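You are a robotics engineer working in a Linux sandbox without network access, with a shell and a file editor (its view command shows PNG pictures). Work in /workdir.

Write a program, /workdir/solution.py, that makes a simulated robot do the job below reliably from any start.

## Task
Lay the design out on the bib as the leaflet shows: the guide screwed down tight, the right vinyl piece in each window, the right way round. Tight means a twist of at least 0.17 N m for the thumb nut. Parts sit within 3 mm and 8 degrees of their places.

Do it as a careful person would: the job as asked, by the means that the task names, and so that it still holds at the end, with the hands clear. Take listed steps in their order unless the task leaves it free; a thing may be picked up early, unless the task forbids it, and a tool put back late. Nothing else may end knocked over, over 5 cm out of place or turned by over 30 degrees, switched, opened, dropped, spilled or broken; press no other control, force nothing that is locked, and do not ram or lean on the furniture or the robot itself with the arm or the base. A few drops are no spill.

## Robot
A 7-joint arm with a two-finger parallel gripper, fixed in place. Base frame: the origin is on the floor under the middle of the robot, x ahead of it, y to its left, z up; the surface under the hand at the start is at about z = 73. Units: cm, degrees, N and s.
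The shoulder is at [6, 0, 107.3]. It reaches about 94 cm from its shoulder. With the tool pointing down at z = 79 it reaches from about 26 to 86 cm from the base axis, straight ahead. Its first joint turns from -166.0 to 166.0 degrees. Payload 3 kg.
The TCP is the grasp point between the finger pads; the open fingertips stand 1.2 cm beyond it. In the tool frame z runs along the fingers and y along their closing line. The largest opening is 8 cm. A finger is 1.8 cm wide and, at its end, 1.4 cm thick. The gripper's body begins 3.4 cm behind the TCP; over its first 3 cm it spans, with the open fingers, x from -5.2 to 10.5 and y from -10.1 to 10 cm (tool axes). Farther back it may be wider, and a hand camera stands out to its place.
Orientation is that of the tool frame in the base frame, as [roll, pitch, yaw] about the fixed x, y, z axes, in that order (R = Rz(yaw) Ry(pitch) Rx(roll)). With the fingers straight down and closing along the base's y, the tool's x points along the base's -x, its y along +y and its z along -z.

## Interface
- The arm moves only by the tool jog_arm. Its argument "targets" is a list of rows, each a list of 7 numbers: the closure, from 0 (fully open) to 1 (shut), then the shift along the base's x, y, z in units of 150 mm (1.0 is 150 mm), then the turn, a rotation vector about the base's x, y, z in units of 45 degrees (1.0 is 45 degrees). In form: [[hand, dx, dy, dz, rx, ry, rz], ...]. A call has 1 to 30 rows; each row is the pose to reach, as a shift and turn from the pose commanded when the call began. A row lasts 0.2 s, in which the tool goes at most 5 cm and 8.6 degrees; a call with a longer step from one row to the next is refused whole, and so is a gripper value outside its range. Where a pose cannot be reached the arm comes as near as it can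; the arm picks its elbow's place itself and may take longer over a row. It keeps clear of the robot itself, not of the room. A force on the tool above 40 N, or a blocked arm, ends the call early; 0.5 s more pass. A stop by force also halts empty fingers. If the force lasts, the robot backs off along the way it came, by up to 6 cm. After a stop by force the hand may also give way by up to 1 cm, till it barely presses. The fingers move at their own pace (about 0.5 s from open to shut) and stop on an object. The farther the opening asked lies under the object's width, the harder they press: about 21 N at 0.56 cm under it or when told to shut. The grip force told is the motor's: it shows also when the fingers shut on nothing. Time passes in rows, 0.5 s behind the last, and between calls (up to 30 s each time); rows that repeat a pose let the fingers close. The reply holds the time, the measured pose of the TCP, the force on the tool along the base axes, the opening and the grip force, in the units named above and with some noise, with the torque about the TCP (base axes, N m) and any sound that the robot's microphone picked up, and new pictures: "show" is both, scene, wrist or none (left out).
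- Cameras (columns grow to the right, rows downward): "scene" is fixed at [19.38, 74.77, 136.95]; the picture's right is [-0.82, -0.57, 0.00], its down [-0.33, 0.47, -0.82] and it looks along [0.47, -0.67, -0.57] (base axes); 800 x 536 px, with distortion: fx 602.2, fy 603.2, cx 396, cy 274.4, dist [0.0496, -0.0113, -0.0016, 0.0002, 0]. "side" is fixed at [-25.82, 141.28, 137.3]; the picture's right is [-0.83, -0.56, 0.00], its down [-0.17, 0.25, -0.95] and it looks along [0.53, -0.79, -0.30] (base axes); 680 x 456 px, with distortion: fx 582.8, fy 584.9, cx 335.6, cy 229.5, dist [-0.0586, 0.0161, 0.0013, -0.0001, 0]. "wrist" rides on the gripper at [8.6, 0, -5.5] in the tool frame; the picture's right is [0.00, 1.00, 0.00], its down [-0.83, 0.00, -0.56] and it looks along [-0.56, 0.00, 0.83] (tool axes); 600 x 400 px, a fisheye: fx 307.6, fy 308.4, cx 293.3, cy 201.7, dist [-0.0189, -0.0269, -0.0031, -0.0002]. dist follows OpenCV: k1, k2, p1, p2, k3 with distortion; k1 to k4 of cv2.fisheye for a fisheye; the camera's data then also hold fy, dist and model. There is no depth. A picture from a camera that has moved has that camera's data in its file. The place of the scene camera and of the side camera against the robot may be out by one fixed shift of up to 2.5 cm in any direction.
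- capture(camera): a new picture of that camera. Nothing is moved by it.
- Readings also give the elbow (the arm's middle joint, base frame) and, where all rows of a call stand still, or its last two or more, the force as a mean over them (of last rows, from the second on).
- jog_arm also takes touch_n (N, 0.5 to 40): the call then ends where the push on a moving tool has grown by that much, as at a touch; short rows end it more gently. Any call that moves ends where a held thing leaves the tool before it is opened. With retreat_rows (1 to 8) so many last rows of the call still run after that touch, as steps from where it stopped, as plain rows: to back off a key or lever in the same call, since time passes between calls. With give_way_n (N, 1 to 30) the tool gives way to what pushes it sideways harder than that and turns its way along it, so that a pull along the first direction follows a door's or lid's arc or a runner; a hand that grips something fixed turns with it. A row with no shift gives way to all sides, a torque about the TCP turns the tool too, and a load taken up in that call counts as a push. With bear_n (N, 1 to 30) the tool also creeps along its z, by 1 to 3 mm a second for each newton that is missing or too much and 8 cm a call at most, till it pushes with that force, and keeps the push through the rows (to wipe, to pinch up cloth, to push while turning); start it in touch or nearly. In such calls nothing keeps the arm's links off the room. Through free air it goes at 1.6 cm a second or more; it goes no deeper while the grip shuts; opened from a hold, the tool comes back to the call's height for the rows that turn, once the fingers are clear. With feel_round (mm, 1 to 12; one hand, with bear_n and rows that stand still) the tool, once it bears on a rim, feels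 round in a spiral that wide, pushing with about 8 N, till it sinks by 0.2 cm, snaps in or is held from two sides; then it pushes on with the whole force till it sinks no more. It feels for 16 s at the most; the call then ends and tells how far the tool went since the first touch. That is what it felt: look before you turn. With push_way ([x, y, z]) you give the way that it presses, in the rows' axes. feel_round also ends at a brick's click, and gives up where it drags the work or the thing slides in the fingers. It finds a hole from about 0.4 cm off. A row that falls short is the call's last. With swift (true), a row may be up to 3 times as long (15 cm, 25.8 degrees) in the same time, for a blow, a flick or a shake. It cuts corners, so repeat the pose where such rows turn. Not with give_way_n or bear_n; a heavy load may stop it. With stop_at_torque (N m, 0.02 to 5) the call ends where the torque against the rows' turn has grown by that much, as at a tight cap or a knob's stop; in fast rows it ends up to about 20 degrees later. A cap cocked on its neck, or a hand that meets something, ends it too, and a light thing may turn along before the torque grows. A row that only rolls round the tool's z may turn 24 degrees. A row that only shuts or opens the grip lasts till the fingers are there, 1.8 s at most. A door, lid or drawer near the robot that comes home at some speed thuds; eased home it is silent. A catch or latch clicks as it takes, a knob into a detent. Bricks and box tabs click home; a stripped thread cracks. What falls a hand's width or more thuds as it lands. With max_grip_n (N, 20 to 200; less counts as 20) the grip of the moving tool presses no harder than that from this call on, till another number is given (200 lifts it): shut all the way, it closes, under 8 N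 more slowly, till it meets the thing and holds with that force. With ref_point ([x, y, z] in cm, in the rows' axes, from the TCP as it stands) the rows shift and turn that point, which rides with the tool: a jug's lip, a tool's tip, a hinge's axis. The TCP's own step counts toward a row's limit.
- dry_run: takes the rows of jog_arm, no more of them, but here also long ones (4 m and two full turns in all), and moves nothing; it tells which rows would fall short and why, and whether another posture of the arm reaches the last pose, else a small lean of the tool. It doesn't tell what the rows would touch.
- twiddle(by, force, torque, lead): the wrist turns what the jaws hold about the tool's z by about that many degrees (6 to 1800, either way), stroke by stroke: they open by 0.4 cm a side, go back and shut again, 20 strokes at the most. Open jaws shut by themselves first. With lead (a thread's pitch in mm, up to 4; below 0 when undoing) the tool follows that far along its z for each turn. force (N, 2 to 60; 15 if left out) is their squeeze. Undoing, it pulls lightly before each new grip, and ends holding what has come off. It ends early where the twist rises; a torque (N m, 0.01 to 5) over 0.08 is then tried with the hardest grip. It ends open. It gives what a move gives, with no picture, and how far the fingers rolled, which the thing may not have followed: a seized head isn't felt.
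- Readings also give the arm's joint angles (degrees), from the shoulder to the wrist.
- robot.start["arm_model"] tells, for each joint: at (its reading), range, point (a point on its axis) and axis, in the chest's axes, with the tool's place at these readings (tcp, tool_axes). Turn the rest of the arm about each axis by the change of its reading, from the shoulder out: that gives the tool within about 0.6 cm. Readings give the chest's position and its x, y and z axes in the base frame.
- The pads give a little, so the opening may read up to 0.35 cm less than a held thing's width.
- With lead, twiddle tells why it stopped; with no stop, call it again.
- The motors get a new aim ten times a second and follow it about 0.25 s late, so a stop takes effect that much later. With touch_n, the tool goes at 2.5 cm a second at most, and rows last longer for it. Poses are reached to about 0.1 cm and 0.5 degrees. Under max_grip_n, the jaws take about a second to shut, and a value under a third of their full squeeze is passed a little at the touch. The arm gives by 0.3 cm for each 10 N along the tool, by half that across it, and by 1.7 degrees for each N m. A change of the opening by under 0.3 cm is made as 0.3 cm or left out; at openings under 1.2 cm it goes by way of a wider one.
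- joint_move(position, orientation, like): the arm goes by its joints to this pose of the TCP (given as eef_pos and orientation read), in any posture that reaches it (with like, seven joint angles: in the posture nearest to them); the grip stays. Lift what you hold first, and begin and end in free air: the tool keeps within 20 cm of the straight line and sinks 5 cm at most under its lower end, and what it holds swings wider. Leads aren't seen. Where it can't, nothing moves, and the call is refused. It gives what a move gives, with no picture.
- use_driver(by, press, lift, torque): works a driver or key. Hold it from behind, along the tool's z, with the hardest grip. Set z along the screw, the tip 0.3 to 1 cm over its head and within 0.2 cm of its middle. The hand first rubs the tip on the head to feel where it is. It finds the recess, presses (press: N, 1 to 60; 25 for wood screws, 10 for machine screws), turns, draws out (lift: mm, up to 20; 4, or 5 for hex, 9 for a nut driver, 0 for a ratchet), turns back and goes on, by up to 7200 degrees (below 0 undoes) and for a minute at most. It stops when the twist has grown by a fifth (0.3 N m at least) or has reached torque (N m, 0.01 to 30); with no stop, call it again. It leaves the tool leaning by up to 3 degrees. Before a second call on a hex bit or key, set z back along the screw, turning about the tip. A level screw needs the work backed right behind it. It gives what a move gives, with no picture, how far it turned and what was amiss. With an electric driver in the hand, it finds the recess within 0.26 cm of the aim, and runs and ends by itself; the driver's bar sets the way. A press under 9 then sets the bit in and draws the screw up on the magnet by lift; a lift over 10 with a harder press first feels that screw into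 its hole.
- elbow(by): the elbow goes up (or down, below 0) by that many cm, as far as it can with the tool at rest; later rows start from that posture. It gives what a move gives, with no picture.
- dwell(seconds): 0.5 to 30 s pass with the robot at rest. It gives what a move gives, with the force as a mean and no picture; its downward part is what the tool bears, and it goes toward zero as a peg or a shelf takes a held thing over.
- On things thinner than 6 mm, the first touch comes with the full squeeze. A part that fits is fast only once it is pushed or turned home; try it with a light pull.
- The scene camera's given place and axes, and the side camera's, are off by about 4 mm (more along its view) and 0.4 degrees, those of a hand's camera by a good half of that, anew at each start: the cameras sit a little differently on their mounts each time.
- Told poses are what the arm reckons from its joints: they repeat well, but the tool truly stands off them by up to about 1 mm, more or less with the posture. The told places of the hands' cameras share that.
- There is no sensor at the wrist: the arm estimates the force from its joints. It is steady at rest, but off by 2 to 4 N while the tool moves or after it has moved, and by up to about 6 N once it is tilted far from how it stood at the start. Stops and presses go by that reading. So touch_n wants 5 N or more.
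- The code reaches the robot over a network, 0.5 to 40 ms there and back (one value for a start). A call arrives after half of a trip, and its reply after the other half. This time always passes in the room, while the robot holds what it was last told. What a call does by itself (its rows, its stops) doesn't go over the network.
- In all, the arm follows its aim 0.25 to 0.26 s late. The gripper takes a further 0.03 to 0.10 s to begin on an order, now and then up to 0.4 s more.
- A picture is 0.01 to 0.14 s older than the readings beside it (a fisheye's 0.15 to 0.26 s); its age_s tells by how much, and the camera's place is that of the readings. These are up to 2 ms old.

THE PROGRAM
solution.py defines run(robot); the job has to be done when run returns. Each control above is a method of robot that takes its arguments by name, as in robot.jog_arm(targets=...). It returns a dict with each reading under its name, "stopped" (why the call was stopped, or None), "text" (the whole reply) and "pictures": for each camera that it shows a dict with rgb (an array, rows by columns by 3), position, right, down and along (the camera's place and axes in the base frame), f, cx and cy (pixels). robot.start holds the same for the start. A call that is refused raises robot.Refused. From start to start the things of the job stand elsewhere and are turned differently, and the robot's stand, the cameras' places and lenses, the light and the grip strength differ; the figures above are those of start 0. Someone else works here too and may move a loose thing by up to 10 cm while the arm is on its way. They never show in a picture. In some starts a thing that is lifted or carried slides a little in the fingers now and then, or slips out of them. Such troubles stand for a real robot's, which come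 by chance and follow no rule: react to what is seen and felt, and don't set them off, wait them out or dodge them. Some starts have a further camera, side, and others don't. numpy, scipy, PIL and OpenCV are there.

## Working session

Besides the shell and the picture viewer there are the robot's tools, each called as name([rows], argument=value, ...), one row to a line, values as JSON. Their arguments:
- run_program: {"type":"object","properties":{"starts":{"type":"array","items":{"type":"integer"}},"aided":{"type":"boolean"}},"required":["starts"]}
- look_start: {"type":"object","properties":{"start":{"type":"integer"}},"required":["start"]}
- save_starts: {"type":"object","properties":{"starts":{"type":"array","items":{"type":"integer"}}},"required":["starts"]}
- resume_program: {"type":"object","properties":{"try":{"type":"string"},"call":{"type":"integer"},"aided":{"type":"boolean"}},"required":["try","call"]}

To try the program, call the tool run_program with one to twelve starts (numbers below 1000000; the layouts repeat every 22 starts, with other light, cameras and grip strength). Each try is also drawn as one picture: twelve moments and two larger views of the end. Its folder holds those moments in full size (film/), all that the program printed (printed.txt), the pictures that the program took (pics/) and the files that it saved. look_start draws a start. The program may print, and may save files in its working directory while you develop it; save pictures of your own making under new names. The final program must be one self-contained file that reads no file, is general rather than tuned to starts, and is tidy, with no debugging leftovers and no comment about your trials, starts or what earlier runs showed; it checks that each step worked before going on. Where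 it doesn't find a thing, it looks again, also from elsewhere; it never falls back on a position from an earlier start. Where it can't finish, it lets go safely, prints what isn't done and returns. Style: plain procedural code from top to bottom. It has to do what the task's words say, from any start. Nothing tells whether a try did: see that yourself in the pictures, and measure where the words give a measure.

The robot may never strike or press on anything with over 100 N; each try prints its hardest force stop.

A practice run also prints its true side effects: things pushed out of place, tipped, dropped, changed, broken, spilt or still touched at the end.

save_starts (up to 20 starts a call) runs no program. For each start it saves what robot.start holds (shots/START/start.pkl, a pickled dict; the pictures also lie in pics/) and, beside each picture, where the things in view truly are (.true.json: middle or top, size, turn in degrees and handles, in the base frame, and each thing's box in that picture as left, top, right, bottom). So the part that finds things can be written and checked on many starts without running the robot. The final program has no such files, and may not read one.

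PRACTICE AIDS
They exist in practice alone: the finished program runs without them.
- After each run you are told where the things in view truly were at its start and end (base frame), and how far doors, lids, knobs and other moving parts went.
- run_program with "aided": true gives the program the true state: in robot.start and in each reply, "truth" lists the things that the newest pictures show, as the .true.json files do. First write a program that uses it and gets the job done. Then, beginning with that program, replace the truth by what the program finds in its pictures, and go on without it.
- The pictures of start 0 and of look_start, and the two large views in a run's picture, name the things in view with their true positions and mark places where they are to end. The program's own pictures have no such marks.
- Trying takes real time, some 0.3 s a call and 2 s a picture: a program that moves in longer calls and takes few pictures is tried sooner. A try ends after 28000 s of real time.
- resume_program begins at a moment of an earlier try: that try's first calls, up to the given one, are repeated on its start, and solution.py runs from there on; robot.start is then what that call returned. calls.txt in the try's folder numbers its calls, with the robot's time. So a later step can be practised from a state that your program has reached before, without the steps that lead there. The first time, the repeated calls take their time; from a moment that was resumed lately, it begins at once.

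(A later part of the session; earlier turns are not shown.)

View /workdir/solution.py

```text
     1	"""Lays the vinyl design out on the bib: guide on the studs, nuts tight, eight pieces in their windows.
     2	
     3	Things are found in the hand camera's pictures by their colours and measured by fitting their outlines.
     4	Units are cm and degrees. A pose is a 4 x 4 matrix, in the base frame unless said otherwise.
     5	"""
     6	from functools import partial
     7	from itertools import combinations, product
     8	from types import SimpleNamespace
     9	
    10	import cv2
    11	import numpy as np
    12	from scipy.ndimage import gaussian_filter1d, map_coordinates
    13	from scipy.optimize import least_squares
    14	from scipy.spatial.transform import Rotation
    15	
    16	# The desk's height, and the radius of a bare patch on it that has room for the pitched hand.
    17	DESK, BARE = 73.0, 12.0
    18	UP = np.array([0.0, 0.0, 1.0])
    19	DOWN = np.diag([-1.0, 1.0, -1.0])
    20	
    21	# The arm: its shoulder, its wrist's place against the tool, and the range of its last joint.
    22	SHOULDER = np.array([6.0, 0.0, 107.3])
    23	WRIST_BACK, WRIST_ASIDE, WRIST_NEAR, WRIST_FAR = 21.0, 8.8, 18.0, 71.3
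    24	WIND_MIDDLE, WIND_PLAY = 45.0, 152.0
    25	
    26	# The hand, as points in the tool's frame: body and camera, open fingertips, and the two parts of a shut finger.
    27	HULL = np.array([*product((-3.3, -1.1, 1.1, 3.3), np.linspace(-10.2, 10.2, 11), (-3.6, -9.0))]
    28	                + [(x, y, z) for x, z in ((6.0, -6.0), (8.2, -3.4), (10.6, -4.8), (10.6, -8.0)) for y in (-1.8, 1.8)]
    29	                + [(-5.2, -2, -5), (-5.2, 2, -5)])
    30	FINGERTIPS = np.array([(0.0, -5.4, 1.2), (0.0, 0.0, 1.2), (0.0, 5.4, 1.2)])
    31	FINGER = [np.array([(x, y, z) for x in (-1.1, 1.1) for y, z in corners])
    32	          for corners in (((-0.08, 1.3), (1.55, 1.3), (1.7, -0.7), (-0.08, -0.7)),
    33	                          ((0.6, -0.4), (1.8, -0.2), (2.9, -2), (2.9, -3.7), (0.6, -3.7)))]
    34	
    35	
    36	class Trouble(Exception):
    37	    """A step that did not work."""
    38	
    39	
    40	# ---------------------------------------------------------------- poses
    41	
    42	def pose(place, turn=np.eye(3)):
    43	    matrix = np.eye(4)
    44	    matrix[:3, :3], matrix[:3, 3] = turn, place
    45	    return matrix
    46	
    47	
    48	def rotation(vector):
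    49	    return Rotation.from_rotvec(vector, degrees=True).as_matrix()
    50	
    51	
    52	def turn_between(a, b):
    53	    """Rotation vector, in base axes, that takes pose a to pose b."""
    54	    return Rotation.from_matrix(b[:3, :3] @ a[:3, :3].T).as_rotvec(degrees=True)
    55	
    56	
    57	def flat(x, y, z, yaw=0.0):
    58	    return pose((x, y, z), rotation(UP * yaw))
    59	
    60	
    61	def shifted(matrix, by):
    62	    return pose(matrix[:3, 3] + by, matrix[:3, :3])
    63	
    64	
    65	def nudged(matrix, change):
    66	    """The pose, shifted by the first three numbers and turned in its place by the last three."""
    67	    return pose(matrix[:3, 3] + change[:3], rotation(change[3:]) @ matrix[:3, :3])
    68	
    69	
    70	def carried(matrix, points):
    71	    return np.asarray(points, float) @ matrix[:3, :3].T + matrix[:3, 3]
    72	
    73	
    74	def inverse(matrix):
    75	    return np.linalg.inv(matrix)
    76	
    77	
    78	def heading(vector):
    79	    return np.degrees(np.arctan2(vector[1], vector[0]))
    80	
    81	
    82	def wrapped(angle):
    83	    return (angle + 180.0) % 360.0 - 180.0
    84	
    85	
    86	def skew(angle):
    87	    """The same angle for a line, which has no front or back."""
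    88	    return wrapped(2 * angle) / 2
    89	
    90	
    91	def sine(angle):
    92	    return abs(np.sin(np.radians(angle)))
    93	
    94	
    95	def slope(matrix):
    96	    return np.degrees(np.arccos(min(1.0, abs(matrix[2, 2]))))
    97	
    98	
    99	def is_upright(matrix):
   100	    return matrix[2, 2] > 0.7
   101	
   102	
   103	def levelled(matrix):
   104	    """The pose with its x level, lying squarely on the side that it nearly lies on."""
   105	    roll = 90 * round(heading((matrix[2, 2], matrix[2, 1])) / 90)
   106	    return pose(matrix[:3, 3], rotation(UP * heading(matrix[:3, 0])) @ rotation((roll, 0, 0)))
   107	
   108	
   109	def apart(a, b):
   110	    return np.linalg.norm(a[:2, 3] - b[:2, 3])
   111	
   112	
   113	def hand(yaw, pitch=0.0):
   114	    """Fingers down, turned by yaw, then pitched about their closing line (above 0 lowers the camera)."""
   115	    return rotation(UP * yaw) @ rotation((0.0, -pitch, 0.0)) @ DOWN
   116	
   117	
   118	def outward(place):
   119	    way = (place - SHOULDER) * (1, 1, 0)
   120	    return way / np.linalg.norm(way)
   121	
   122	
   123	def lean_and_yaw(tool):
   124	    """The tool's lean (a rotation vector) and its yaw, counted the way that the last joint is wound."""
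   125	    axis = np.cross(-UP, tool[:3, 2])
   126	    lean = axis / max(np.linalg.norm(axis), 1e-9) * slope(tool)
   127	    middle = heading(outward(tool[:3, 3])) + WIND_MIDDLE
   128	    return lean, middle + wrapped(heading(-rotation(-lean) @ tool[:3, 0]) - middle)
   129	
   130	
   131	def stretch(tool):
   132	    """How far the wrist would be from the shoulder, and how far the last joint from its middle."""
   133	    along = tool[:3, 2]
   134	    flange = tool[:3, 3] - WRIST_BACK * along - SHOULDER
   135	    aside = flange - (flange @ along) * along
   136	    wind = np.degrees(np.arctan2(np.cross(aside, tool[:3, 0]) @ along, -aside @ tool[:3, 0]))
   137	    return np.hypot(np.linalg.norm(aside) - WRIST_ASIDE, flange @ along), abs(wrapped(wind - WIND_MIDDLE))
   138	
   139	
   140	def within_reach(tool):
   141	    """The pose, shifted toward the robot or away from it as far as is needed."""
   142	    while not WRIST_NEAR <= stretch(tool)[0] <= WRIST_FAR:
   143	        span = stretch(tool)[0]
   144	        tool = shifted(tool, outward(tool[:3, 3]) * (np.clip(span, WRIST_NEAR + 0.05, WRIST_FAR - 0.05) - span))
   145	    return tool
   146	
   147	
   148	def route(start, goal, step=4.5, turn=8.0):
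   149	    """Poses from start to goal that ease in and out and keep the last joint within its range."""
   150	    (lean0, yaw0), (lean1, yaw1) = lean_and_yaw(start), lean_and_yaw(goal)
   151	    way = goal[:3, 3] - start[:3, 3]
   152	    angle = np.hypot(np.linalg.norm(lean1 - lean0), yaw1 - yaw0) * (1 + max(slope(start), slope(goal)) / 300)
   153	    count = int(np.ceil(max(np.linalg.norm(way) / step, angle / turn, 1e-6)))
   154	    speeds = np.r_[0.3, 0.7, np.ones(count - 2), 0.7, 0.3] if count > 2 else np.ones(count)
   155	    return [within_reach(pose(start[:3, 3] + way * part,
   156	                              rotation(lean0 + (lean1 - lean0) * part) @ hand(yaw0 + (yaw1 - yaw0) * part)))
   157	            for part in np.cumsum(speeds[:-1]) / speeds.sum()] + [goal]
   158	
   159	
   160	# ---------------------------------------------------------------- outlines
   161	
   162	# Tints: weights of red, green and blue by which an edge is told.
   163	GREY = np.ones(3) / 3
   164	BLUE = np.array([-1.0, 0.0, 1.0])
   165	
   166	
   167	def hue_tint(hue):
   168	    """Weights of red, green and blue that tell a patch of this hue from a lighter grey."""
   169	    return np.cos(np.radians(hue - np.array([0, 120, 240]))) - GREY
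   170	
   171	
   172	def box(x, y, half_x, half_y):
   173	    return (x, y) + np.array([(-half_x, -half_y), (half_x, -half_y), (half_x, half_y), (-half_x, half_y)])
   174	
   175	
   176	def arc(x, y, half_x, half_y, start=0, end=360, count=25):
   177	    angles = np.radians(np.linspace(start, end, count))
   178	    return np.c_[x + half_x * np.cos(angles), y + half_y * np.sin(angles)]
   179	
   180	
   181	def edge_row(start, end, out, tint, gap):
   182	    """Edge points from start to end: place, direction, the way out of the tinted side (0 for a dark line), tint."""
   183	    start, end = np.array(start, float), np.array(end, float)
   184	    length = np.linalg.norm(end - start)
   185	    count = max(1, round(length / gap))
   186	    return np.array([(start + (end - start) * (k + 0.7) / (count + 0.4), (end - start) / length, out, tint)
   187	                     for k in range(count)])
   188	
   189	
   190	def edge_loop(corners, z, tint, gap, is_line=False):
   191	    """Edge points round a level polygon whose corners run anticlockwise."""
   192	    corners = np.c_[corners, np.full(len(corners), z)]
   193	    return np.concatenate([edge_row(a, b, np.cross(b - a, UP) / np.linalg.norm(b - a) * (not is_line), tint, gap)
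   194	                           for a, b in zip(corners, np.roll(corners, -1, 0))])
   195	
   196	
   197	def silhouette(block, eye, tint, gap):
   198	    """Edge points along the outline of a block (two opposite corners) as seen from eye."""
   199	    axes, rows = np.eye(3), []
   200	    for along, a, b in ((0, 1, 2), (1, 2, 0), (2, 0, 1)):
   201	        for end_a, end_b in ((0, 0), (0, 1), (1, 0), (1, 1)):
   202	            corner = block[0, along] * axes[along] + block[end_a, a] * axes[a] + block[end_b, b] * axes[b]
   203	            faces = (2 * end_a - 1) * axes[a], (2 * end_b - 1) * axes[b]
   204	            length = block[1, along] - block[0, along]
   205	            if length > 0.3 and (faces[0] @ (eye - corner) > 0) != (faces[1] @ (eye - corner) > 0):
   206	                rows.append(edge_row(corner, corner + length * axes[along], sum(faces), tint, gap))
   207	    return np.concatenate(rows)
   208	
   209	
   210	def behind(block, eye, points, margin):
   211	    """Which points a block, grown by margin, hides from eye."""
   212	    times = (block[:, None] + np.array([-margin, margin])[:, None, None] - eye) / (points - eye + 1e-9)
   213	    return times.min(0).max(1) < np.minimum(times.max(0).min(1), 1)
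   214	
   215	
   216	# ---------------------------------------------------------------- the things, each in its own frame
   217	
   218	# The guide's frame lies on its top face, with the knob toward +y. WINDOWS is the leaflet's design, in its order.
   219	WINDOWS = {'L': (-7.2, 1.9), 'U': (-3.6, 1.9), 'C': (0.0, 1.9), 'K': (3.6, 1.9), 'Y': (7.2, 1.9),
   220	           'flower': (-3.6, -3.1), 'heart': (0.0, -4.3), 'diamond': (3.6, -3.1)}
   221	HOLES = [(-10.2, -5.8), (10.2, -5.8)]
   222	KNOB, KNOB_TOP, GUIDE_THICKNESS = np.array([0.0, 6.8, 0.0]), 2.72, 0.4
   223	GUIDE_LINES = [box(x, y, 1.63, 2.03) for x, y in WINDOWS.values()] + [box(0, 0.1, 11.35, 7.45)]
   224	GUIDE_EDGES = np.concatenate([edge_loop(line, 0, GREY, 0.6, is_line=True) for line in GUIDE_LINES])
   225	
   226	
   227	def guide_outline(eye):
   228	    return GUIDE_EDGES
   229	
   230	
   231	# A piece's frame lies under the middle of its film, with the upright tab toward +y.
   232	GLYPH_TOP = 0.12
   233	FILM = np.array([(-1.51, -1.91, 0.04), (1.51, 1.91, 0.1)])
   234	TAB_FOOT = np.array([(-0.89, 1.29, 0.11), (0.89, 1.79, 0.13)])
   235	TAB = np.array([(-0.88, 1.67, 0.12), (0.88, 1.79, 2.0)])
   236	TAB_HUE = 205
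   237	# Per piece: hue, saturation, and strokes as (pen radius, points); a pen radius of 0 fills a polygon.
   238	GLYPHS = {
   239	    'L': (0, 0.7, [(0.28, [(-0.6, 0.87), (-0.6, -1.29), (0.77, -1.29)])]),
   240	    'U': (25, 0.8, [(0.29, [(-0.8, 0.88), *arc(0, -0.48, 0.8, 0.81, 180, 360), (0.8, 0.88)])]),
   241	    'C': (44, 0.7, [(0.29, arc(0.11, -0.2, 0.95, 1.08, 50, 310))]),
   242	    'K': (135, 0.55, [(0.29, [(-0.69, 0.88), (-0.69, -1.28)]), (0.29, [(0.69, 0.88), (-0.69, -0.5)]),
   243	                      (0.29, [(-0.21, 0.0), (0.78, -1.28)])]),
   244	    'Y': (225, 0.6, [(0.29, [(-0.78, 0.88), (0, -0.3), (0.78, 0.88)]), (0.29, [(0, -0.3), (0, -1.28)])]),
   245	    'flower': (271, 0.5, [(0.48, [petal, (0, -0.2)]) for petal in arc(0, -0.2, 0.84, 0.84, 45, 333, 5)]),
   246	    'heart': (336, 0.45, [(0, [(0, -1.32), *arc(0.58, 0.09, 0.6, 0.6, -47, 164),
   247	                               *arc(-0.58, 0.09, 0.6, 0.6, 16, 227)])]),
   248	    'diamond': (180, 0.6, [(0, [(0, 1.22), (-1.08, -0.2), (0, -1.62), (1.08, -0.2)])]),
   249	}
   250	
   251	
   252	def glyph_mask(name, grain):
   253	    """The glyph on a square 6 cm wide (rows along y, columns along x)."""
   254	    mask = np.zeros((round(6 / grain) + 1,) * 2, np.uint8)
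   255	    for radius, points in GLYPHS[name][2]:
   256	        points = np.rint((np.array(points) + 3) / grain).astype(np.int32)
   257	        if radius:
   258	            cv2.polylines(mask, [points], False, 1, round(2 * radius / grain))
   259	        else:
   260	            cv2.fillPoly(mask, [points], 1)
[1229 lines total]
```

```bash
cd /workdir; sed -n 260,620p solution.py
```

```text
            cv2.fillPoly(mask, [points], 1)
    return mask


def glyph_edges(name, grain=0.005):
    mask, edges = glyph_mask(name, grain), []
    for contour in cv2.findContours(mask, cv2.RETR_LIST, cv2.CHAIN_APPROX_NONE)[0]:
        line = np.c_[contour[:, 0] * grain - 3, np.full(len(contour), GLYPH_TOP)]
        for back, point, ahead in zip(*(np.roll(line, k, 0)[::24] for k in (20, 0, -20))):
            way = (ahead - back) / (np.linalg.norm(ahead - back) + 1e-9)
            if len(line) > 100 and np.linalg.norm(np.cross(point - back, way)) < 0.025:
                edges.append((point, way, np.cross(UP, way), hue_tint(GLYPHS[name][0])))
    return np.array(edges)


GLYPH_EDGES = {name: glyph_edges(name) for name in GLYPHS}


def beside_tab(edges, eye):
    return edges[~behind(TAB, eye, edges[:, 0], 0.06)]


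def tab_outline(eye):
    foot, tab = silhouette(TAB_FOOT, eye, hue_tint(TAB_HUE), 0.15), silhouette(TAB, eye, hue_tint(TAB_HUE), 0.2)
    return np.concatenate([beside_tab(foot, eye), tab[tab[:, 0, 2] > 0.7]])


def piece_outline(name, eye):
    film = silhouette(FILM, eye, 1.5 * GREY, 0.3)
    return np.concatenate([beside_tab(GLYPH_EDGES[name], eye), tab_outline(eye), beside_tab(film, eye)])


# A nut's frame lies under the middle of its hub. Set on its stud, it stands NUT_TRAVEL over the guide. TIGHT is in N m.
NUT_RADIUS, NUT_HEIGHT, NUT_HOLE, NUT_HUE = 1.21, 1.36, 0.36, 42
HUB_RADIUS, HUB_HEIGHT = 0.69, 0.37
HUB = np.array([(-HUB_RADIUS, -HUB_RADIUS, 0), (HUB_RADIUS, HUB_RADIUS, HUB_HEIGHT)])
NUT_MIDDLE = (HUB_HEIGHT + NUT_HEIGHT) / 2
NUT_TRAVEL, NUT_OPENING, TIGHT = 0.63, 3.6, 0.17
NUT_FLIP = pose(UP * 2 * NUT_MIDDLE, rotation((0, 180, 0)))
# The ways a nut can lie, against an upright one in its place: on its hub, upside down, and on its rim.
NUT_LIES = [np.eye(4), pose(UP * NUT_HEIGHT, rotation((180, 0, 0))),
            *(flat(0, 0, 0, yaw) @ pose((0, 0.8, NUT_RADIUS), rotation((90, 0, 0))) for yaw in range(0, 360, 30))]
# The hand's turns against a nut on its rim, with their cost: across the rim from the plain end, from the hub's, or by
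# both ends. The first lets the hand stand it up; the others serve to bring it to where there is room for that.
RIM_TURNS = {90: 0, 270: 10, 0: 12, 180: 12}


def nut_outline(eye):
    """The outline of the nut's knurled body, with the rim of the end in sight and, unless it is edge on, the hole."""
    near, far = (arc(0, 0, NUT_RADIUS, NUT_RADIUS, way - 80, way + 80, 17) for way in (heading(eye), heading(-eye)))
    back, front, hole = (HUB_HEIGHT, NUT_HEIGHT, NUT_HEIGHT) if eye[2] > NUT_MIDDLE else (NUT_HEIGHT, HUB_HEIGHT, 0)
    rims = np.concatenate([edge_loop(rim, z, tint, 9)[:-1]
                           for rim, z, tint in ((near, back, -BLUE), (near, front, GREY), (far, front, -BLUE))])
    rims = rims[~behind(HUB, eye, rims[:, 0], 0)]
    if abs(eye[2] - NUT_MIDDLE) > 0.25 * np.linalg.norm(eye):
        return np.concatenate([rims, edge_loop(arc(0, 0, NUT_HOLE, NUT_HOLE, 0, 340, 18), hole, -GREY, 1)])
    sides = arc(0, 0, NUT_RADIUS, NUT_RADIUS, heading(eye) - 90, heading(eye) + 90, 2)
    return np.concatenate([rims, *(edge_row((x, y, back), (x, y, front), (x, y, 0), -BLUE, 0.15) for x, y in sides)])


# The jig's frame lies in the middle of its underside, with the bib's point toward -y. SEAT is the guide's place on it.
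PAD_TOP, BIB_TOP, STUD_TOP = 2.2, 2.34, 4.1
SEAT = pose((0.0, 1.3, BIB_TOP + GUIDE_THICKNESS))
PAD = box(0, 0, 15.07, 10.14)
HALF_BIB = np.array([(1.95, -8.58), (3.6, -7.2), (5.05, -5.8), (7.5, -3.1), (10.0, 0.05), (12.25, 3.35), (13.75, 5.75),
                     (12.9, 8.8), (11.0, 8.8), (8.0, 8.12), (5.0, 7.58), (1.5, 7.18)])
BIB = np.concatenate([HALF_BIB, HALF_BIB[::-1] * (-1, 1)])
CORNER_TAPE = np.array([(13.64, 5.87), (14.66, 8.69), (13.53, 9.1), (12.51, 6.28)])
TAPES = [box(0, -8.8, 1.7, 0.6), CORNER_TAPE, CORNER_TAPE[::-1] * (-1, 1)]
BIB_EDGES = edge_loop(BIB, BIB_TOP - 0.05, GREY - BLUE, 0.8)
JIG_EDGES = np.concatenate([edge_loop(PAD, PAD_TOP, BLUE, 1.0),
                            *(edge_loop(tape, BIB_TOP, BLUE, 0.4) for tape in TAPES),
                            BIB_EDGES[(BIB_EDGES[:, 0, 1] > -8.3) & (abs(BIB_EDGES[:, 0, 0]) < 12.7)]])


def jig_outline(eye):
    return JIG_EDGES


# The leaflet's frame lies on its foot line, with x up its leaning face and z out of it.
LEAFLET_WIDTH, LEAFLET_TURN = 42.0, rotation((0, -62.5, 0))


# ---------------------------------------------------------------- the hand camera

def pixels(view, points):
    """Where points, given in the camera's frame, lie in the picture."""
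    x, y, z = np.moveaxis(points, -1, 0)
    off_axis = np.hypot(x, y) + 1e-9
    angle = np.minimum(np.arctan2(off_axis, z), 1.3)
    scale = angle * np.polyval([*view.dist[::-1], 1.0], angle ** 2) / off_axis
    return np.stack([x * scale, y * scale], -1) * view.focal + view.centre


def make_view(picture, tool, opening, mount, white):
    """A picture with even colours, the tool's pose, and a mask of what the hand leaves in sight."""
    view = SimpleNamespace(rgb=picture['rgb'].astype(np.float32) / white, tool=tool, dist=list(picture['dist'])[:4],
                           focal=np.array([picture['f'], picture['fy']]),
                           centre=np.array([picture['cx'], picture['cy']]))
    sight = np.zeros(view.rgb.shape[:2], np.uint8)
    cv2.circle(sight, tuple(view.centre.astype(int)), int(0.99 * view.focal[0]), 1, -1)
    sight[:2] = sight[-2:] = sight[:, :2] = sight[:, -2:] = 0
    view.sight = sight
    for side in (-1, 1):
        for part in FINGER:
            hide(view, carried(inverse(mount), (part + (0, opening / 2, 0)) * (1, side, 1)))
    for y in range(-12, 12, 2):
        hide(view, carried(inverse(mount), [(x, y + w, -3.5) for x in (-9, 2.3) for w in (0, 2)]))
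    return view


def hide(view, points):
    cv2.fillConvexPoly(view.sight, cv2.convexHull(np.rint(pixels(view, points)).astype(np.int32)), 0)


def in_sight(view, places):
    return map_coordinates(view.sight, [places[..., 1], places[..., 0]], order=0) > 0


def from_above(view, camera, corner, size, grain):
    """The level patch with this corner as seen from above (rows along y, columns along x), and its mask."""
    xs, ys = np.meshgrid(*(np.arange(round(length / grain)) * grain for length in size))
    points = carried(inverse(camera), np.stack([xs, ys, 0 * xs], -1) + corner)
    places = pixels(view, points).astype(np.float32)
    return (cv2.remap(view.rgb, places, None, cv2.INTER_LINEAR),
            cv2.remap(view.sight, places, None, cv2.INTER_NEAREST))


# ---------------------------------------------------------------- fitting outlines to pictures

def find_edges(view, placed, edges, span):
    """Looks across each edge point, up to span pixels; gives the places found, their normals and weights."""
    points, ways, outs, tints = edges.transpose(1, 0, 2)
    at, ahead, beside = (pixels(view, carried(placed, points + 0.02 * step)) for step in (0, ways, outs))
    along = (ahead - at) / (np.linalg.norm(ahead - at, axis=1, keepdims=True) + 1e-9)
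    across = along[:, ::-1] * (1, -1)
    across *= np.where(((beside - at) * across).sum(1, keepdims=True) < 0, -1, 1)
    steps = np.arange(-span - 4, span + 4.1, 0.5)
    grid = at[:, None] + steps[:, None] * across[:, None]
    strip = sum(cv2.remap(view.rgb, (grid + k * along[:, None]).astype(np.float32), None, cv2.INTER_LINEAR,
                          borderMode=cv2.BORDER_REPLICATE) for k in (-1.2, 0, 1.2))
    strip = strip / (strip.mean((1, 2), keepdims=True) + 30)
    rise, bend = gaussian_filter1d(strip, 2.0, 1, order=1), gaussian_filter1d(strip.mean(2), 2.4, 1, order=2)
    border = np.maximum(-6 * (rise * tints[:, None]).sum(2), 2.5 * abs(rise.mean(2)))
    response = np.where(outs.any(1)[:, None], border, 12 * bend)[:, 7:-7]
    steps, before, peaks, after = steps[8:-8], response[:, :-2], response[:, 1:-1], response[:, 2:]
    peaks = peaks * (peaks >= np.maximum(before, after))
    best = np.argmax(peaks * (1 - 0.4 * (steps / span) ** 2), 1)
    before, peak, after = (part[np.arange(len(edges)), best] for part in (before, peaks, after))
    between = np.clip((before - after) / (before - 2 * peak + after - 1e-9), -1, 1)
    found = at + across * (steps[best] + 0.25 * between)[:, None]
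    seen = in_sight(view, at - 2 * across) & in_sight(view, at + 2 * across) & in_sight(view, found)
    return found, across, seen * np.clip((peak - 0.02) / 0.1, 0, 1), seen


def fit(outline, guess, shots, spread, spans):
    """Refines a thing's pose on shots (view, camera pose); spread is the doubt in the guess along and about x, y, z.

    Gives the pose and the share of the outline in sight that lies on an edge.
    """
    change, spread = np.zeros(6), np.array(spread, float)
    for span in spans:
        found = []
        for view, camera in shots:
            placed = inverse(camera) @ nudged(guess, change)
            edges = outline(inverse(placed)[:3, 3])
            found.append((view, inverse(camera), edges[:, 0], *find_edges(view, placed, edges, span)))
        weights, seen = (np.concatenate([part[k] for part in found]) for k in (5, 6))

        def misses(trial):
            thing = nudged(guess, trial)
            return np.concatenate([((pixels(view, carried(back @ thing, points)) - places) * across).sum(1)
                                   for view, back, points, places, across, _, _ in found])
        miss = misses(change)
        slopes = np.stack([(misses(change + 1e-3 * unit) - miss) / 1e-3 for unit in np.eye(6)], 1)
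        step = np.zeros(6)
        for scale in max(0.5, span / 5) * np.array([3, 2, 1, 1, 1]):
            trust = weights / (1 + ((miss + slopes @ step) / scale) ** 2) / scale ** 2
            normal = slopes.T * trust @ slopes + np.diag(spread ** -2)
            step = -np.linalg.solve(normal, slopes.T * trust @ miss + change / spread ** 2)
        change = change + step
    hits = np.minimum(2 * weights, 1) * (abs(miss + slopes @ step) < 1.0)
    return nudged(guess, change), hits.sum() / max(seen.sum(), 0.15 * len(seen))


# ---------------------------------------------------------------- finding things in a picture

def painted(polygons, half, grain):
    """A square mask round the origin with the polygons filled."""
    mask = np.zeros((2 * round(half / grain) + 1,) * 2, np.uint8)
    for polygon in polygons:
        cv2.fillPoly(mask, [np.rint((polygon / grain + len(mask) // 2) * 16).astype(np.int32)], 1, shift=4)
    return mask > 0


def contrast(inside, outside):
    """Weights that give a picture's mean over one mask less its mean over the other."""
    return inside / inside.sum() - outside / outside.sum()


def blueness(rgb, middle, width):
    return np.tanh((rgb @ BLUE / (rgb.sum(2) + 10) - middle) / width) / 2


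def likeness(rgb, hue, saturation):
    hsv = cv2.cvtColor(rgb, cv2.COLOR_RGB2HSV)
    return np.exp(-(wrapped(hsv[..., 0] - hue) / 14) ** 2) * np.clip(2 * hsv[..., 1] / saturation - 0.5, 0, 1)


def guide_look(grain=0.3):
    windows = painted([box(x, y, 1.45, 1.85) for x, y in WINDOWS.values()], 15.5, grain)
    plate, ground = (painted([box(0, 0.1, 11.55 + more, 7.65 + more)], 15.5, grain) for more in (0, 1))
    body = np.array([*product(np.linspace(-11.7, 11.7, 9), np.linspace(-7.7, 7.9, 6), [-GUIDE_THICKNESS])])
    board = plate & ~windows
    return SimpleNamespace(outline=guide_outline, top=0.0, grain=grain, turn=4,
                           rest=GUIDE_THICKNESS, distance=22, grip=KNOB, width=2.5, body=body,
                           layers=lambda rgb: [blueness(rgb, -0.06, 0.05)],
                           pattern=[(contrast(windows, board) + contrast(ground & ~plate, board)) / 2])


def jig_look(grain=0.3):
    pad, bib, tapes, base = (painted(shapes, 20, grain) for shapes in ([PAD], [BIB], TAPES, [box(0, 0, 15.6, 10.6)]))
    return SimpleNamespace(outline=jig_outline, top=PAD_TOP, grain=grain, turn=4, rest=0.0, distance=24,
                           layers=lambda rgb: [blueness(rgb, 0.01, 0.04)],
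                           pattern=[0.7 * contrast(pad & ~bib, bib & ~tapes) + 0.3 * contrast(tapes, base & ~pad)])


def nut_look(grain=0.12):
    hole, top, side, ground = (painted([arc(0, 0, radius, radius)], 2.8, grain) for radius in (0.4, 1.1, 1.7, 2.6))
    body = np.array([(x, y, z) for radius, z in ((HUB_RADIUS, 0), (1.3, HUB_HEIGHT), (1.3, NUT_HEIGHT))
                     for x, y in arc(0, 0, radius, radius)])
    return SimpleNamespace(outline=nut_outline, top=NUT_HEIGHT, grain=grain, turn=360,
                           rest=0.0, distance=18, grip=0.8 * UP, width=2 * NUT_RADIUS, body=body,
                           layers=lambda rgb: [likeness(rgb, NUT_HUE, 1.2)],
                           pattern=[contrast(top & ~hole, ground & ~side)])


def piece_look(name, grain=0.12):
    size = 2 * round(3 / grain) + 1
    glyph = cv2.resize(glyph_mask(name, 0.01).astype(np.float32), (size, size), interpolation=cv2.INTER_AREA)
    film, foot, far_end = (painted([area], 3, grain)
                           for area in (box(0, -0.4, 1.9, 1.9), box(0, 1.54, 0.85, 0.22), box(0, -2.0, 1.5, 0.4)))
    return SimpleNamespace(outline=partial(piece_outline, name), top=GLYPH_TOP, grain=grain, turn=10,
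                           rest=0.0, distance=18, grip=np.array([0, TAB[:, 1].mean(), 0.85]), width=0.0,
                           body=np.array([*product((-1.55, 1.55), (-1.95, 1.95), [0]), *product(*TAB.T)]),
                           layers=lambda rgb: [likeness(rgb, *GLYPHS[name][:2]), likeness(rgb, TAB_HUE, 0.6)],
                           pattern=[0.75 * contrast(glyph, film * (1 - glyph)), 0.25 * contrast(foot, far_end)])


# Per thing: its outline; the pattern that a picture's layers show at height top, tried every turn degrees; the height
# of its frame at rest; the distance to look from; and, if it is carried, its grip's place and width and its body.
LOOKS = {'guide': guide_look(), 'jig': jig_look(), 'nut': nut_look(), **{name: piece_look(name) for name in GLYPHS}}


def matches(name, view, camera, z, middle, radius):
    """Places round middle, at height z, where a picture looks like the thing, as (score, pose), the best first."""
    look = LOOKS[name]
    size = len(look.pattern[0])
    half = round(radius / look.grain) * look.grain
    corner = np.r_[middle[:2] - half, z]
    border = size // 2 * look.grain
    rgb, sight = from_above(view, camera, corner + (-border, -border, look.top), (2 * (half + border),) * 2, look.grain)
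    layers = [(layer * sight).astype(np.float32) for layer in look.layers(rgb)]
    scores = []
    for yaw in range(0, 360, look.turn):
        turn = cv2.getRotationMatrix2D((size // 2, size // 2), -yaw, 1)
        turned = [cv2.warpAffine(part.astype(np.float32), turn, (size, size)) for part in look.pattern]
        scores.append(sum(cv2.matchTemplate(layer, part, cv2.TM_CCORR) for layer, part in zip(layers, turned)))
    yaws, best = np.argmax(scores, 0) * look.turn, np.max(scores, 0)
    found = []
    while best.max() > 0.3 and len(found) < 3:
        row, column = np.unravel_index(best.argmax(), best.shape)
        found.append((best.max(), flat(*corner + np.array([column, row, 0]) * look.grain, yaws[row, column])))
        cv2.circle(best, (int(column), int(row)), size // 2, 0, -1)
    return found


def resembles(name, thing, shot, grain=0.05):
    """Whether the picture has this piece's glyph and tab, each in its colour, where the pose puts them."""
    view, camera = shot[0], inverse(thing) @ shot[1]
    glyph, corner = glyph_mask(name, grain), np.array([-3, -3, GLYPH_TOP])
    rgb, sight = from_above(view, camera, corner, (len(glyph) * grain,) * 2, grain)
    film, foot = (painted([area], 3, grain) & (sight > 0)
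                  for area in (box(0, -0.3, 1.45, 1.5), box(0, 1.52, 0.7, 0.15)))
    rows, columns = np.nonzero(film)
    film[rows, columns] = ~behind(TAB, camera[:3, 3], np.c_[columns, rows, 0 * rows] * grain + corner, 0.06)
    if film.sum() < 1000 or not foot.any() or likeness(rgb, TAB_HUE, 0.6)[foot].mean() < 0.4:
        return False
    colour = likeness(rgb, *GLYPHS[name][:2])[film]
    return colour.std() > 0.1 and glyph[film].any() and np.corrcoef(colour, glyph[film])[0, 1] > 0.74


def find_leaflet(shots, grain=0.3):
    """The leaflet's pose, from the leaning plane on which the pictures' print agrees best."""
    def mean(image):
        return cv2.blur(image, (11, 11))
    ys = [camera[1, 3] for _, camera in shots]
    corner, size = np.array([2, min(ys) - 15, 0]), (16, max(ys) - min(ys) + 30)
    trials = []
    for x in np.arange(68, 100, 0.2):
        plane, details, sights = pose((x, 0, DESK), LEAFLET_TURN), [], []
        for view, camera in shots:
            rgb, sight = from_above(view, inverse(plane) @ camera, corner, size, grain)
            sights.append(cv2.erode(sight, np.ones((7, 3))))
            details.append(gaussian_filter1d(cv2.blur(np.log(rgb.mean(2) + 10), (3, 1)), 1.2, 0, order=1) * sights[-1])
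        agree = [mean(a * b) > 0.35 * (mean(a * a) + mean(b * b)) + 0.0003 for a, b in combinations(details, 2)]
        busy = (np.abs(details) > 0.02).sum((0, 2)) / (np.sum(sights, (0, 2)) + 20)
        trials.append((np.any(agree, 0).sum() * grain ** 2, x, busy))
    area, x, busy = max(trials, key=lambda trial: trial[0])
    y = corner[1] + grain * np.argmax(np.convolve(busy, np.ones(round((LEAFLET_WIDTH + 1) / grain)), 'same'))
    return pose((x, y, DESK), LEAFLET_TURN) if area > 45 else None


# ---------------------------------------------------------------- moving the arm

def note(job, reading):
    job.reading = reading
    job.tool = pose(reading['eef_pos'], Rotation.from_euler('xyz', reading['orientation'], degrees=True).as_matrix())


def is_at(job, goal, leeway):
    """Whether the tool is within leeway (cm, and six times as many degrees) of goal."""
    return max(np.linalg.norm((goal - job.tool)[:3, 3]), np.linalg.norm(turn_between(job.tool, goal)) / 6) < leeway


def follow(job, poses, **options):
    """Runs through the poses and comes to rest; gives the reason if the robot stopped short."""
    goal = poses[-1]
    rows = [[job.closure, *(step[:3, 3] - job.aim[:3, 3]) / 15, *turn_between(job.aim, step) / 45]
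            for step in poses + [goal] * 4]
    note(job, job.robot.jog_arm(targets=np.array(rows).tolist(), **options))
    stopped = job.reading['stopped']
    job.aim = goal if is_at(job, goal, 0.2) and not stopped else job.tool
    if job.held and 'left the tool' in (stopped or ''):
        raise lost(job)
    return stopped


def lost(job):
    """Notes where the held thing was when it got away; gives the mishap."""
    name, job.held = job.held, None
    job.last_seen[name] = [(job.tool @ job.in_hand)[:3, 3] * (1, 1, 0) + (DESK + 1) * UP] + job.last_seen[name][-1:]
    return Trouble(f'the {name} is not in the fingers')


def move(job, *stops):
    """Goes through free air by way of these poses."""
    for goal in stops:
        for _ in range(3):
            if not np.allclose(job.aim, goal) and follow(job, route(job.aim, goal, 3.0 if job.held else 4.5)[:26]):
                raise Trouble(f'the arm stopped on its way ({job.reading["stopped"]})')
        if not is_at(job, goal, 3):
            raise Trouble('the arm does not get there')


def creep(job, goal, **options):
    """A short, exact move, in steps just long enough for the arm to follow each."""
    way, turn = goal[:3, 3] - job.aim[:3, 3], turn_between(job.aim, goal)
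    count = int(np.clip(max(np.linalg.norm(way) / 0.14, np.linalg.norm(turn) / 4), 1, 26))
    stopped = follow(job, [pose(job.aim[:3, 3] + way * part, rotation(turn * part) @ job.aim[:3, :3])
                           for part in np.arange(1, count + 1) / count], **options)
```

```bash
cd /workdir; sed -n 620,930p solution.py
```

```text
                           for part in np.arange(1, count + 1) / count], **options)
    job.aim = job.tool
    return stopped


def jaws(job, opening, **options):
    job.closure = 1 - opening / 8
    follow(job, [job.aim], **options)


def room(job, points):
    """How far points stay off the leaflet, and above the trays' contents, the jig and the guide's knob."""
    over_bare = job.bare is not None and np.linalg.norm((points - job.bare)[:, :2], axis=1) < BARE + 1
    gaps = [points[:, 2] - DESK - np.where(over_bare, 0.5, 2.6)]
    if job.leaflet is not None:
        gaps.append(leaflet_gap(job, points))
    for frame, middle, half, top in ((job.jig, 0, (16, 11), 4.5), (job.guide, KNOB, (2, 2), KNOB_TOP)):
        if frame is not None:
            local = carried(inverse(frame), points) - middle
            gaps.append(np.maximum((abs(local[:, :2]) - half).max(1), local[:, 2] - top))
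    return np.min(gaps)


def leaflet_gap(job, points):
    local = carried(inverse(job.leaflet), points)
    return np.maximum(local[:, 2], abs(local[:, 1]) - LEAFLET_WIDTH / 2)


def load(job):
    """The hand and what it holds, as points in the tool's frame."""
    return np.concatenate([HULL, carried(job.in_hand, LOOKS[job.held].body) if job.held else FINGERTIPS])


def strain(job, tool):
    """How awkward a pose is for the arm; infinite where it is out of reach or the hand's body would touch something."""
    span, wind = stretch(tool)
    if not WRIST_NEAR <= span <= WRIST_FAR or wind > WIND_PLAY or room(job, carried(tool, HULL)) < 0.5:
        return np.inf
    return (4 * max(0, 3 - leaflet_gap(job, carried(tool, HULL)).min()) + 4 * max(0, span + 1 - WRIST_FAR)
            + max(0, wind + 12 - WIND_PLAY) + wind / 100)


def drawn_back(job, tool):
    """The pose, drawn toward the robot till it is within reach and clear of the leaflet."""
    while job.leaflet is not None and leaflet_gap(job, carried(tool, load(job))).min() < 2:
        tool = shifted(tool, (-0.5, 0, 0))
    return within_reach(tool)


def travel(job, goal):
    """Goes up, across and down to goal, by the lowest and straightest way that is clear."""
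    points = load(job)
    for rise, back in sorted(product(np.arange(0, 16, 0.5), (0, 4, 8, 14)), key=lambda way: way[0] + way[1] / 4):
        height = max(job.aim[2, 3], goal[2, 3]) + rise
        start, end = (within_reach(shifted(tool, UP * (height - tool[2, 3]))) for tool in (job.aim, goal))
        stops = [start, shifted(start, (-back, 0, 0)), shifted(end, (-back, 0, 0)), end]
        if all(room(job, carried(tool, points)) > 0.8
               for a, b in zip(stops, stops[1:]) for tool in [a] + route(a, b, 1.5, 6)):
            move(job, *stops)
            if abs(job.reading['joint angles'][2]) > 20 and job.held:
                note(job, job.robot.elbow(by=5))
            return move(job, goal)
    raise Trouble('no way there is clear')


def straighten(job):
    """Once the elbow has wandered aside or the wrist has bent back, brings the arm upright, high over the desk."""
    if abs(job.reading['joint angles'][2]) > 25 or job.reading['joint angles'][5] < 0:
        way = outward(job.aim[:3, 3])
        place = SHOULDER * (1, 1, 0) + 56 * way + (DESK + 21) * UP
        move(job, within_reach(shifted(job.aim, UP * (place[2] - job.aim[2, 3]))))
        if follow(job, route(job.aim, pose(place, job.aim[:3, :3]))):
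            raise Trouble('the arm stopped on its way')
        note(job, job.robot.joint_move(position=place.tolist(),
                                       orientation=[180, 0, wrapped(heading(-way) + WIND_MIDDLE)],
                                       like=[heading(way), 15, 0, 120, 0, 45, -WIND_MIDDLE]))
        job.aim = job.tool


# ---------------------------------------------------------------- looking

def snap(job):
    """A new picture from the hand, with the camera's pose."""
    view = make_view(job.robot.capture(camera='wrist')['pictures']['wrist'], job.tool, job.reading['grip_width'],
                     job.mount, job.white)
    return view, job.tool @ job.mount


def look_at(job, place, distance, wind=0.0, pitch=-10.0):
    """A picture of a place from that distance; wind turns the camera round it, from the robot's side."""
    turn = hand(heading(outward(place)) + wind, pitch)
    ahead = job.mount[:3, 3] + distance * rotation((0, -26, 0)) @ UP
    straighten(job)
    travel(job, drawn_back(job, pose(place - turn @ ahead, turn)))
    return snap(job)


def survey(job):
    """Pictures of the whole desk from above, each time from other places."""
    aside, wind = ((0, 0), (12, 20), (-12, -20))[job.surveys % 3]
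    job.surveys += 1
    job.views = []
    jaws(job, 8)
    for x, pitch, ys in ((42, -15, (-33, -5, 23, 50)), (62, -10, (50, 23, -5, -33))):
        for y in ys:
            straighten(job)
            travel(job, within_reach(pose((x, y + aside, DESK + 27), hand(wind, pitch))))
            job.views.append(snap(job)[0])


def over_jig(job, thing):
    return job.jig is not None and bool((abs(carried(inverse(job.jig), thing[:3, 3])[:2]) < PAD.max(0)).all())


def candidates(job, name, view, middle, radius):
    """Matches for a thing that lies on the desk, in a tray or on the jig."""
    camera, rest = view.tool @ job.mount, DESK + LOOKS[name].rest
    if name == 'jig':
        return matches(name, view, camera, rest, middle, radius)
    return [(score, thing) for on_jig, z in ((False, rest + 0.3), (True, rest + BIB_TOP + 0.15))
            for score, thing in matches(name, view, camera, z, middle, radius)
            if over_jig(job, thing) == on_jig and all(apart(thing, done) > 1.2 for done in job.finished)]


def measure(name, guess, shots, doubt=0.4):
    """A lying thing's pose, fitted to pictures; None if they do not show it near the guess."""
    look = LOOKS[name]
    spans = [span for span in (12, 8, 5, 3) if span < 2 + 15 * doubt] + [2, 2]
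    thing, share = fit(look.outline, guess, shots, (doubt, doubt, doubt, 2, 2, 8 * doubt), spans)
    return thing if share > 0.6 else None


def likeliest_lie(guess, shots):
    """The pose of a nut near guess, in whichever way it lies."""
    trials = [fit(nut_outline, guess @ lie, shots, (0.7, 0.7, 0.7, 2, 2, 15), (12, 8, 5, 3, 2, 2)) for lie in NUT_LIES]
    return max(trials, key=lambda trial: trial[1])[0]


def recognise(job, name, shot, place, radius):
    """The thing's pose, if a close picture shows it within radius of a place."""
    for _, guess in sorted(candidates(job, name, shot[0], place, radius), key=lambda match: -match[0]):
        thing = measure(name, likeliest_lie(guess, [shot]) if name == 'nut' else guess, [shot], 0.7)
        if thing is not None and (name not in GLYPHS or resembles(name, thing, shot)):
            return thing
    return None


def find(job, name):
    """Finds a thing: where it was last, then where the survey shows its like, then by new surveys."""
    for attempt in range(job.attempt, job.attempt + 4):
        found = [match for view in job.views
                 for match in candidates(job, name, view, (view.tool @ job.mount)[:3, 3] + (12, 0, 0), 22)]
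        places = [thing[:3, 3] for _, thing in sorted(found, key=lambda match: -match[0])]
        places = [place for place in places if all(np.linalg.norm(place - old) > 2.5 for old in job.emptied)]
        places, visited = job.last_seen.get(name, []) + places, []
        for place in places:
            if len(visited) < 5 and all(np.linalg.norm(place - old) > 4 for old in visited):
                visited.append(place)
                jaws(job, 8)
                wind, pitch = ((0, -10), (60, -5), (-60, -5), (150, -10))[attempt % 4]
                shot = look_at(job, place, LOOKS[name].distance, wind, pitch)
                thing = recognise(job, name, shot, place, 13)
                if thing is not None:
                    job.last_seen[name] = [thing[:3, 3]]
                    return thing, shot
        if attempt > job.attempt:
            job.emptied = []
            survey(job)
    raise Trouble(f'the {name} is nowhere to be seen')


def clutter(shot, points):
    """How much detail a picture shows at these points; bare ground gives about 0."""
    view, camera = shot
    places = pixels(view, carried(inverse(camera), points))
    grey = cv2.GaussianBlur(np.log(view.rgb + 10), (0, 0), 1.5)
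    detail = np.hypot(*np.gradient(grey, axis=(0, 1))).max(2)
    return np.where(in_sight(view, places), map_coordinates(detail, places.T[::-1], order=1), 0.02).mean()


def tell_ends(job, nut, shot):
    """Looks closely at one end of a nut, which is plain unless it has the hub; gives the nut's pose."""
    middle = carried(nut, UP * NUT_MIDDLE)
    wind = WIND_MIDDLE + skew(heading(nut[:3, 0]) + 90 - heading(outward(middle)) - WIND_MIDDLE)
    _, camera = close = look_at(job, middle, 13, wind, 12)
    if (camera[:3, 3] - middle) @ nut[:3, 2] < 0:
        nut = nut @ NUT_FLIP
    nut = fit(nut_outline, nut, [shot, close], (0.4, 0.4, 0.4, 2, 2, 5), (8, 5, 3, 2, 2))[0]
    ring = [(x, y, NUT_HEIGHT) for radius in (0.7, 0.75, 0.8) for x, y in arc(0, 0, radius, radius)]
    nut = measure('nut', nut @ NUT_FLIP if clutter(close, carried(nut, ring)) > 0.045 else nut, [shot, close])
    if nut is None:
        raise Trouble('the nut is no longer where it was')
    return nut


# ---------------------------------------------------------------- picking up and setting down

def grasp_pose(name, thing, turn, pitch, roll):
    """The tool on a thing's grip, turned against the thing, pitched and rolled, with the fingertips as high as ever."""
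    hand_turn = hand(heading(thing[:3, 0]) + turn, pitch) @ rotation((roll, 0, 0))
    tips = carried(thing, LOOKS[name].grip) + UP * (0.9 * sine(pitch) - 0.4 * (name == 'nut'))
    return pose(tips - 1.2 * hand_turn[:, 2], hand_turn)


def plan_grasp(job, name, thing, target, shot):
    """The turn, pitch and roll of the handiest grasp; a tab that is taken askew turns square to the jaws."""
    yaw, rolls, best_pitch = heading(thing[:3, 0]), [0], 27 * (thing[2, 2] < -0.7)
    if name == 'nut':
        pads = np.array([(x, side * y, 0) for x, y, side in product((-1, 0, 1), np.arange(1.9, 3.4, 0.1), (-1, 1))])
        turns = {turn: 400 * clutter(shot, carried(flat(*thing[:3, 3], yaw + turn), pads))
                 for turn in range(0, 360, 10)} if slope(thing) < 45 else dict(RIM_TURNS)
    elif name == 'guide':
        turns = {turn: 0.1 * abs(skew(turn)) for turn in range(0, 360, 5)}
    else:
        turns, rolls = {turn: abs(skew(turn)) for turn in range(0, 360, 5) if abs(skew(turn)) <= 35}, range(-12, 13, 3)
    for turn, tried in product(turns, job.blocked):
        turns[turn] += 40 * (abs(skew(yaw + turn - tried)) < 22)
    pitches = {pitch: abs(pitch - best_pitch) / 2 + (pitch - best_pitch) ** 2 / 100 for pitch in range(-39, 40, 3)}
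    grasps = sorted((turns[turn] + pitches[pitch] + 4 * abs(roll), turn, pitch, roll)
                    for turn, pitch, roll in product(turns, pitches, rolls))
    best = (np.inf,)
    for cost, turn, pitch, roll in grasps:
        if cost >= best[0]:
            break
        cost += strain(job, grasp_pose(name, thing, turn, pitch, roll))
        if name != 'nut' and cost < best[0]:
            held_turn = turn if name == 'guide' else turn - skew(turn)
            cost += min(strain(job, grasp_pose(name, target, held_turn, pitch, 0)), 200 if name == 'guide' else 25)
        best = min(best, (cost, turn, pitch, roll))
    if best[0] == np.inf:
        raise Trouble(f'the {name} is out of reach')
    return best[1:]


def check_hold(job, play=0.01):
    """Measures how the held thing sits in the fingers; gives the picture with that thing masked.

    One picture tells distance poorly, so the place known from the grasp counts as long as the picture agrees with it.
    """
    look, (view, camera) = LOOKS[job.held], snap(job)
    shots, loose = [(view, job.mount)], (0.2, 0.04, 0.2, 0.3, 3, 0.3)
    firm, share = fit(look.outline, job.gripped, shots, (play, 0.03, 0.01, 0.2, 0.3, 0.2), (8, 5, 3, 2, 2))
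    best = fit(look.outline, job.gripped, shots, loose, (8, 5, 3, 2, 2))
    if best[1] < 0.75:
        for slide, swing in product((0, 0.3, 0.6), (0, 4, -4, 9, -9, 16, -16)):
            guess = pose((0, 0, slide), rotation((0, swing, 0))) @ job.gripped
            best = max(best, fit(look.outline, guess, shots, loose, (12, 8, 5, 3, 2, 2)), key=lambda trial: trial[1])
    if best[1] < 0.5:
        if job.reading['grip_width'] < 0.02 + look.width / 4:
            raise lost(job)
        raise Trouble(f'the {job.held} does not sit well in the fingers')
    job.in_hand = firm
    if share < best[1] - 0.15 or np.linalg.norm((firm - job.gripped)[::2, 3]) > 0.06 + play:
        job.in_hand = job.gripped = best[0]
    if job.held != 'guide':
        hide(view, carried(inverse(job.mount) @ job.in_hand, look.body))
    return view, camera


def pick_up(job, name, target):
    """Finds a thing and takes it, in a way that suits the target if there is one such."""
    look = LOOKS[name]
    thing, shot = find(job, name)
    if name == 'nut':
        thing = tell_ends(job, thing, shot)
    turn, pitch, roll = plan_grasp(job, name, thing, target, shot)
    askew = skew(turn) if name in WINDOWS else 0
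    jaws(job, look.width + 0.9 + 1.8 * sine(askew) + 2 * sine(roll))
    shots = [shot]
    for height in (6, 2.5):
        travel(job, shifted(grasp_pose(name, thing, turn, pitch, roll), UP * height))
        shots.append(snap(job))
        if measure(name, thing, shots[-1:]) is None:
            raise Trouble(f'the {name} is no longer where it was')
        thing = fit(look.outline, thing, shots, (0.3, 0.3, 0.3, 0.5, 0.5, 3), (5, 3, 2, 2))[0]
    grasp = grasp_pose(name, thing, turn, pitch, roll)
    creep(job, shifted(grasp, UP * 2))
    if not is_at(job, shifted(grasp, UP * 2), 0.3):
        raise Trouble(f'the arm does not get over the {name}')
    # The guide is taken with a fingertip on its plate, so that the pads stay clear of the knob's cap.
    touched = creep(job, shifted(grasp, -UP * 0.7 * (name == 'guide')), touch_n=7)
    if job.tool[2, 3] - grasp[2, 3] > 0.55:
        job.blocked.append(heading(thing[:3, 0]) + turn)
        raise Trouble(f'the fingers met something beside the {name}')
    if touched and name != 'guide':
        creep(job, shifted(job.tool, UP * 0.15))
    jaws(job, 0)
    job.held, job.source, job.blocked = name, job.tool, []
    job.emptied.append(thing[:3, 3])
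    square = job.tool[:3, :3] @ rotation((-roll, 0, 0))
    job.in_hand = job.gripped = pose(carried(inverse(job.tool), carried(thing, look.grip)) * (1, 0, 1),
                                     square.T @ rotation(UP * askew) @ levelled(thing)[:3, :3]) @ pose(-look.grip)
    if name == 'guide':
        job.guide = None
    move(job, shifted(job.aim, UP * 1.5))
    check_hold(job, 0.01 + sine(askew))
    job.gripped = job.in_hand


def holding(job, target):
    """The tool's pose that has the held thing at target."""
    return target @ inverse(job.in_hand)


def put(job, target, height):
    """Carries the held thing to that height over target, lines it up, lowers it and lets go.

    Where it catches on a rim, it is lifted, measured again and tried a little aside.
    """
    travel(job, shifted(holding(job, target), UP * (height + 1.5)))
    check_hold(job)
```

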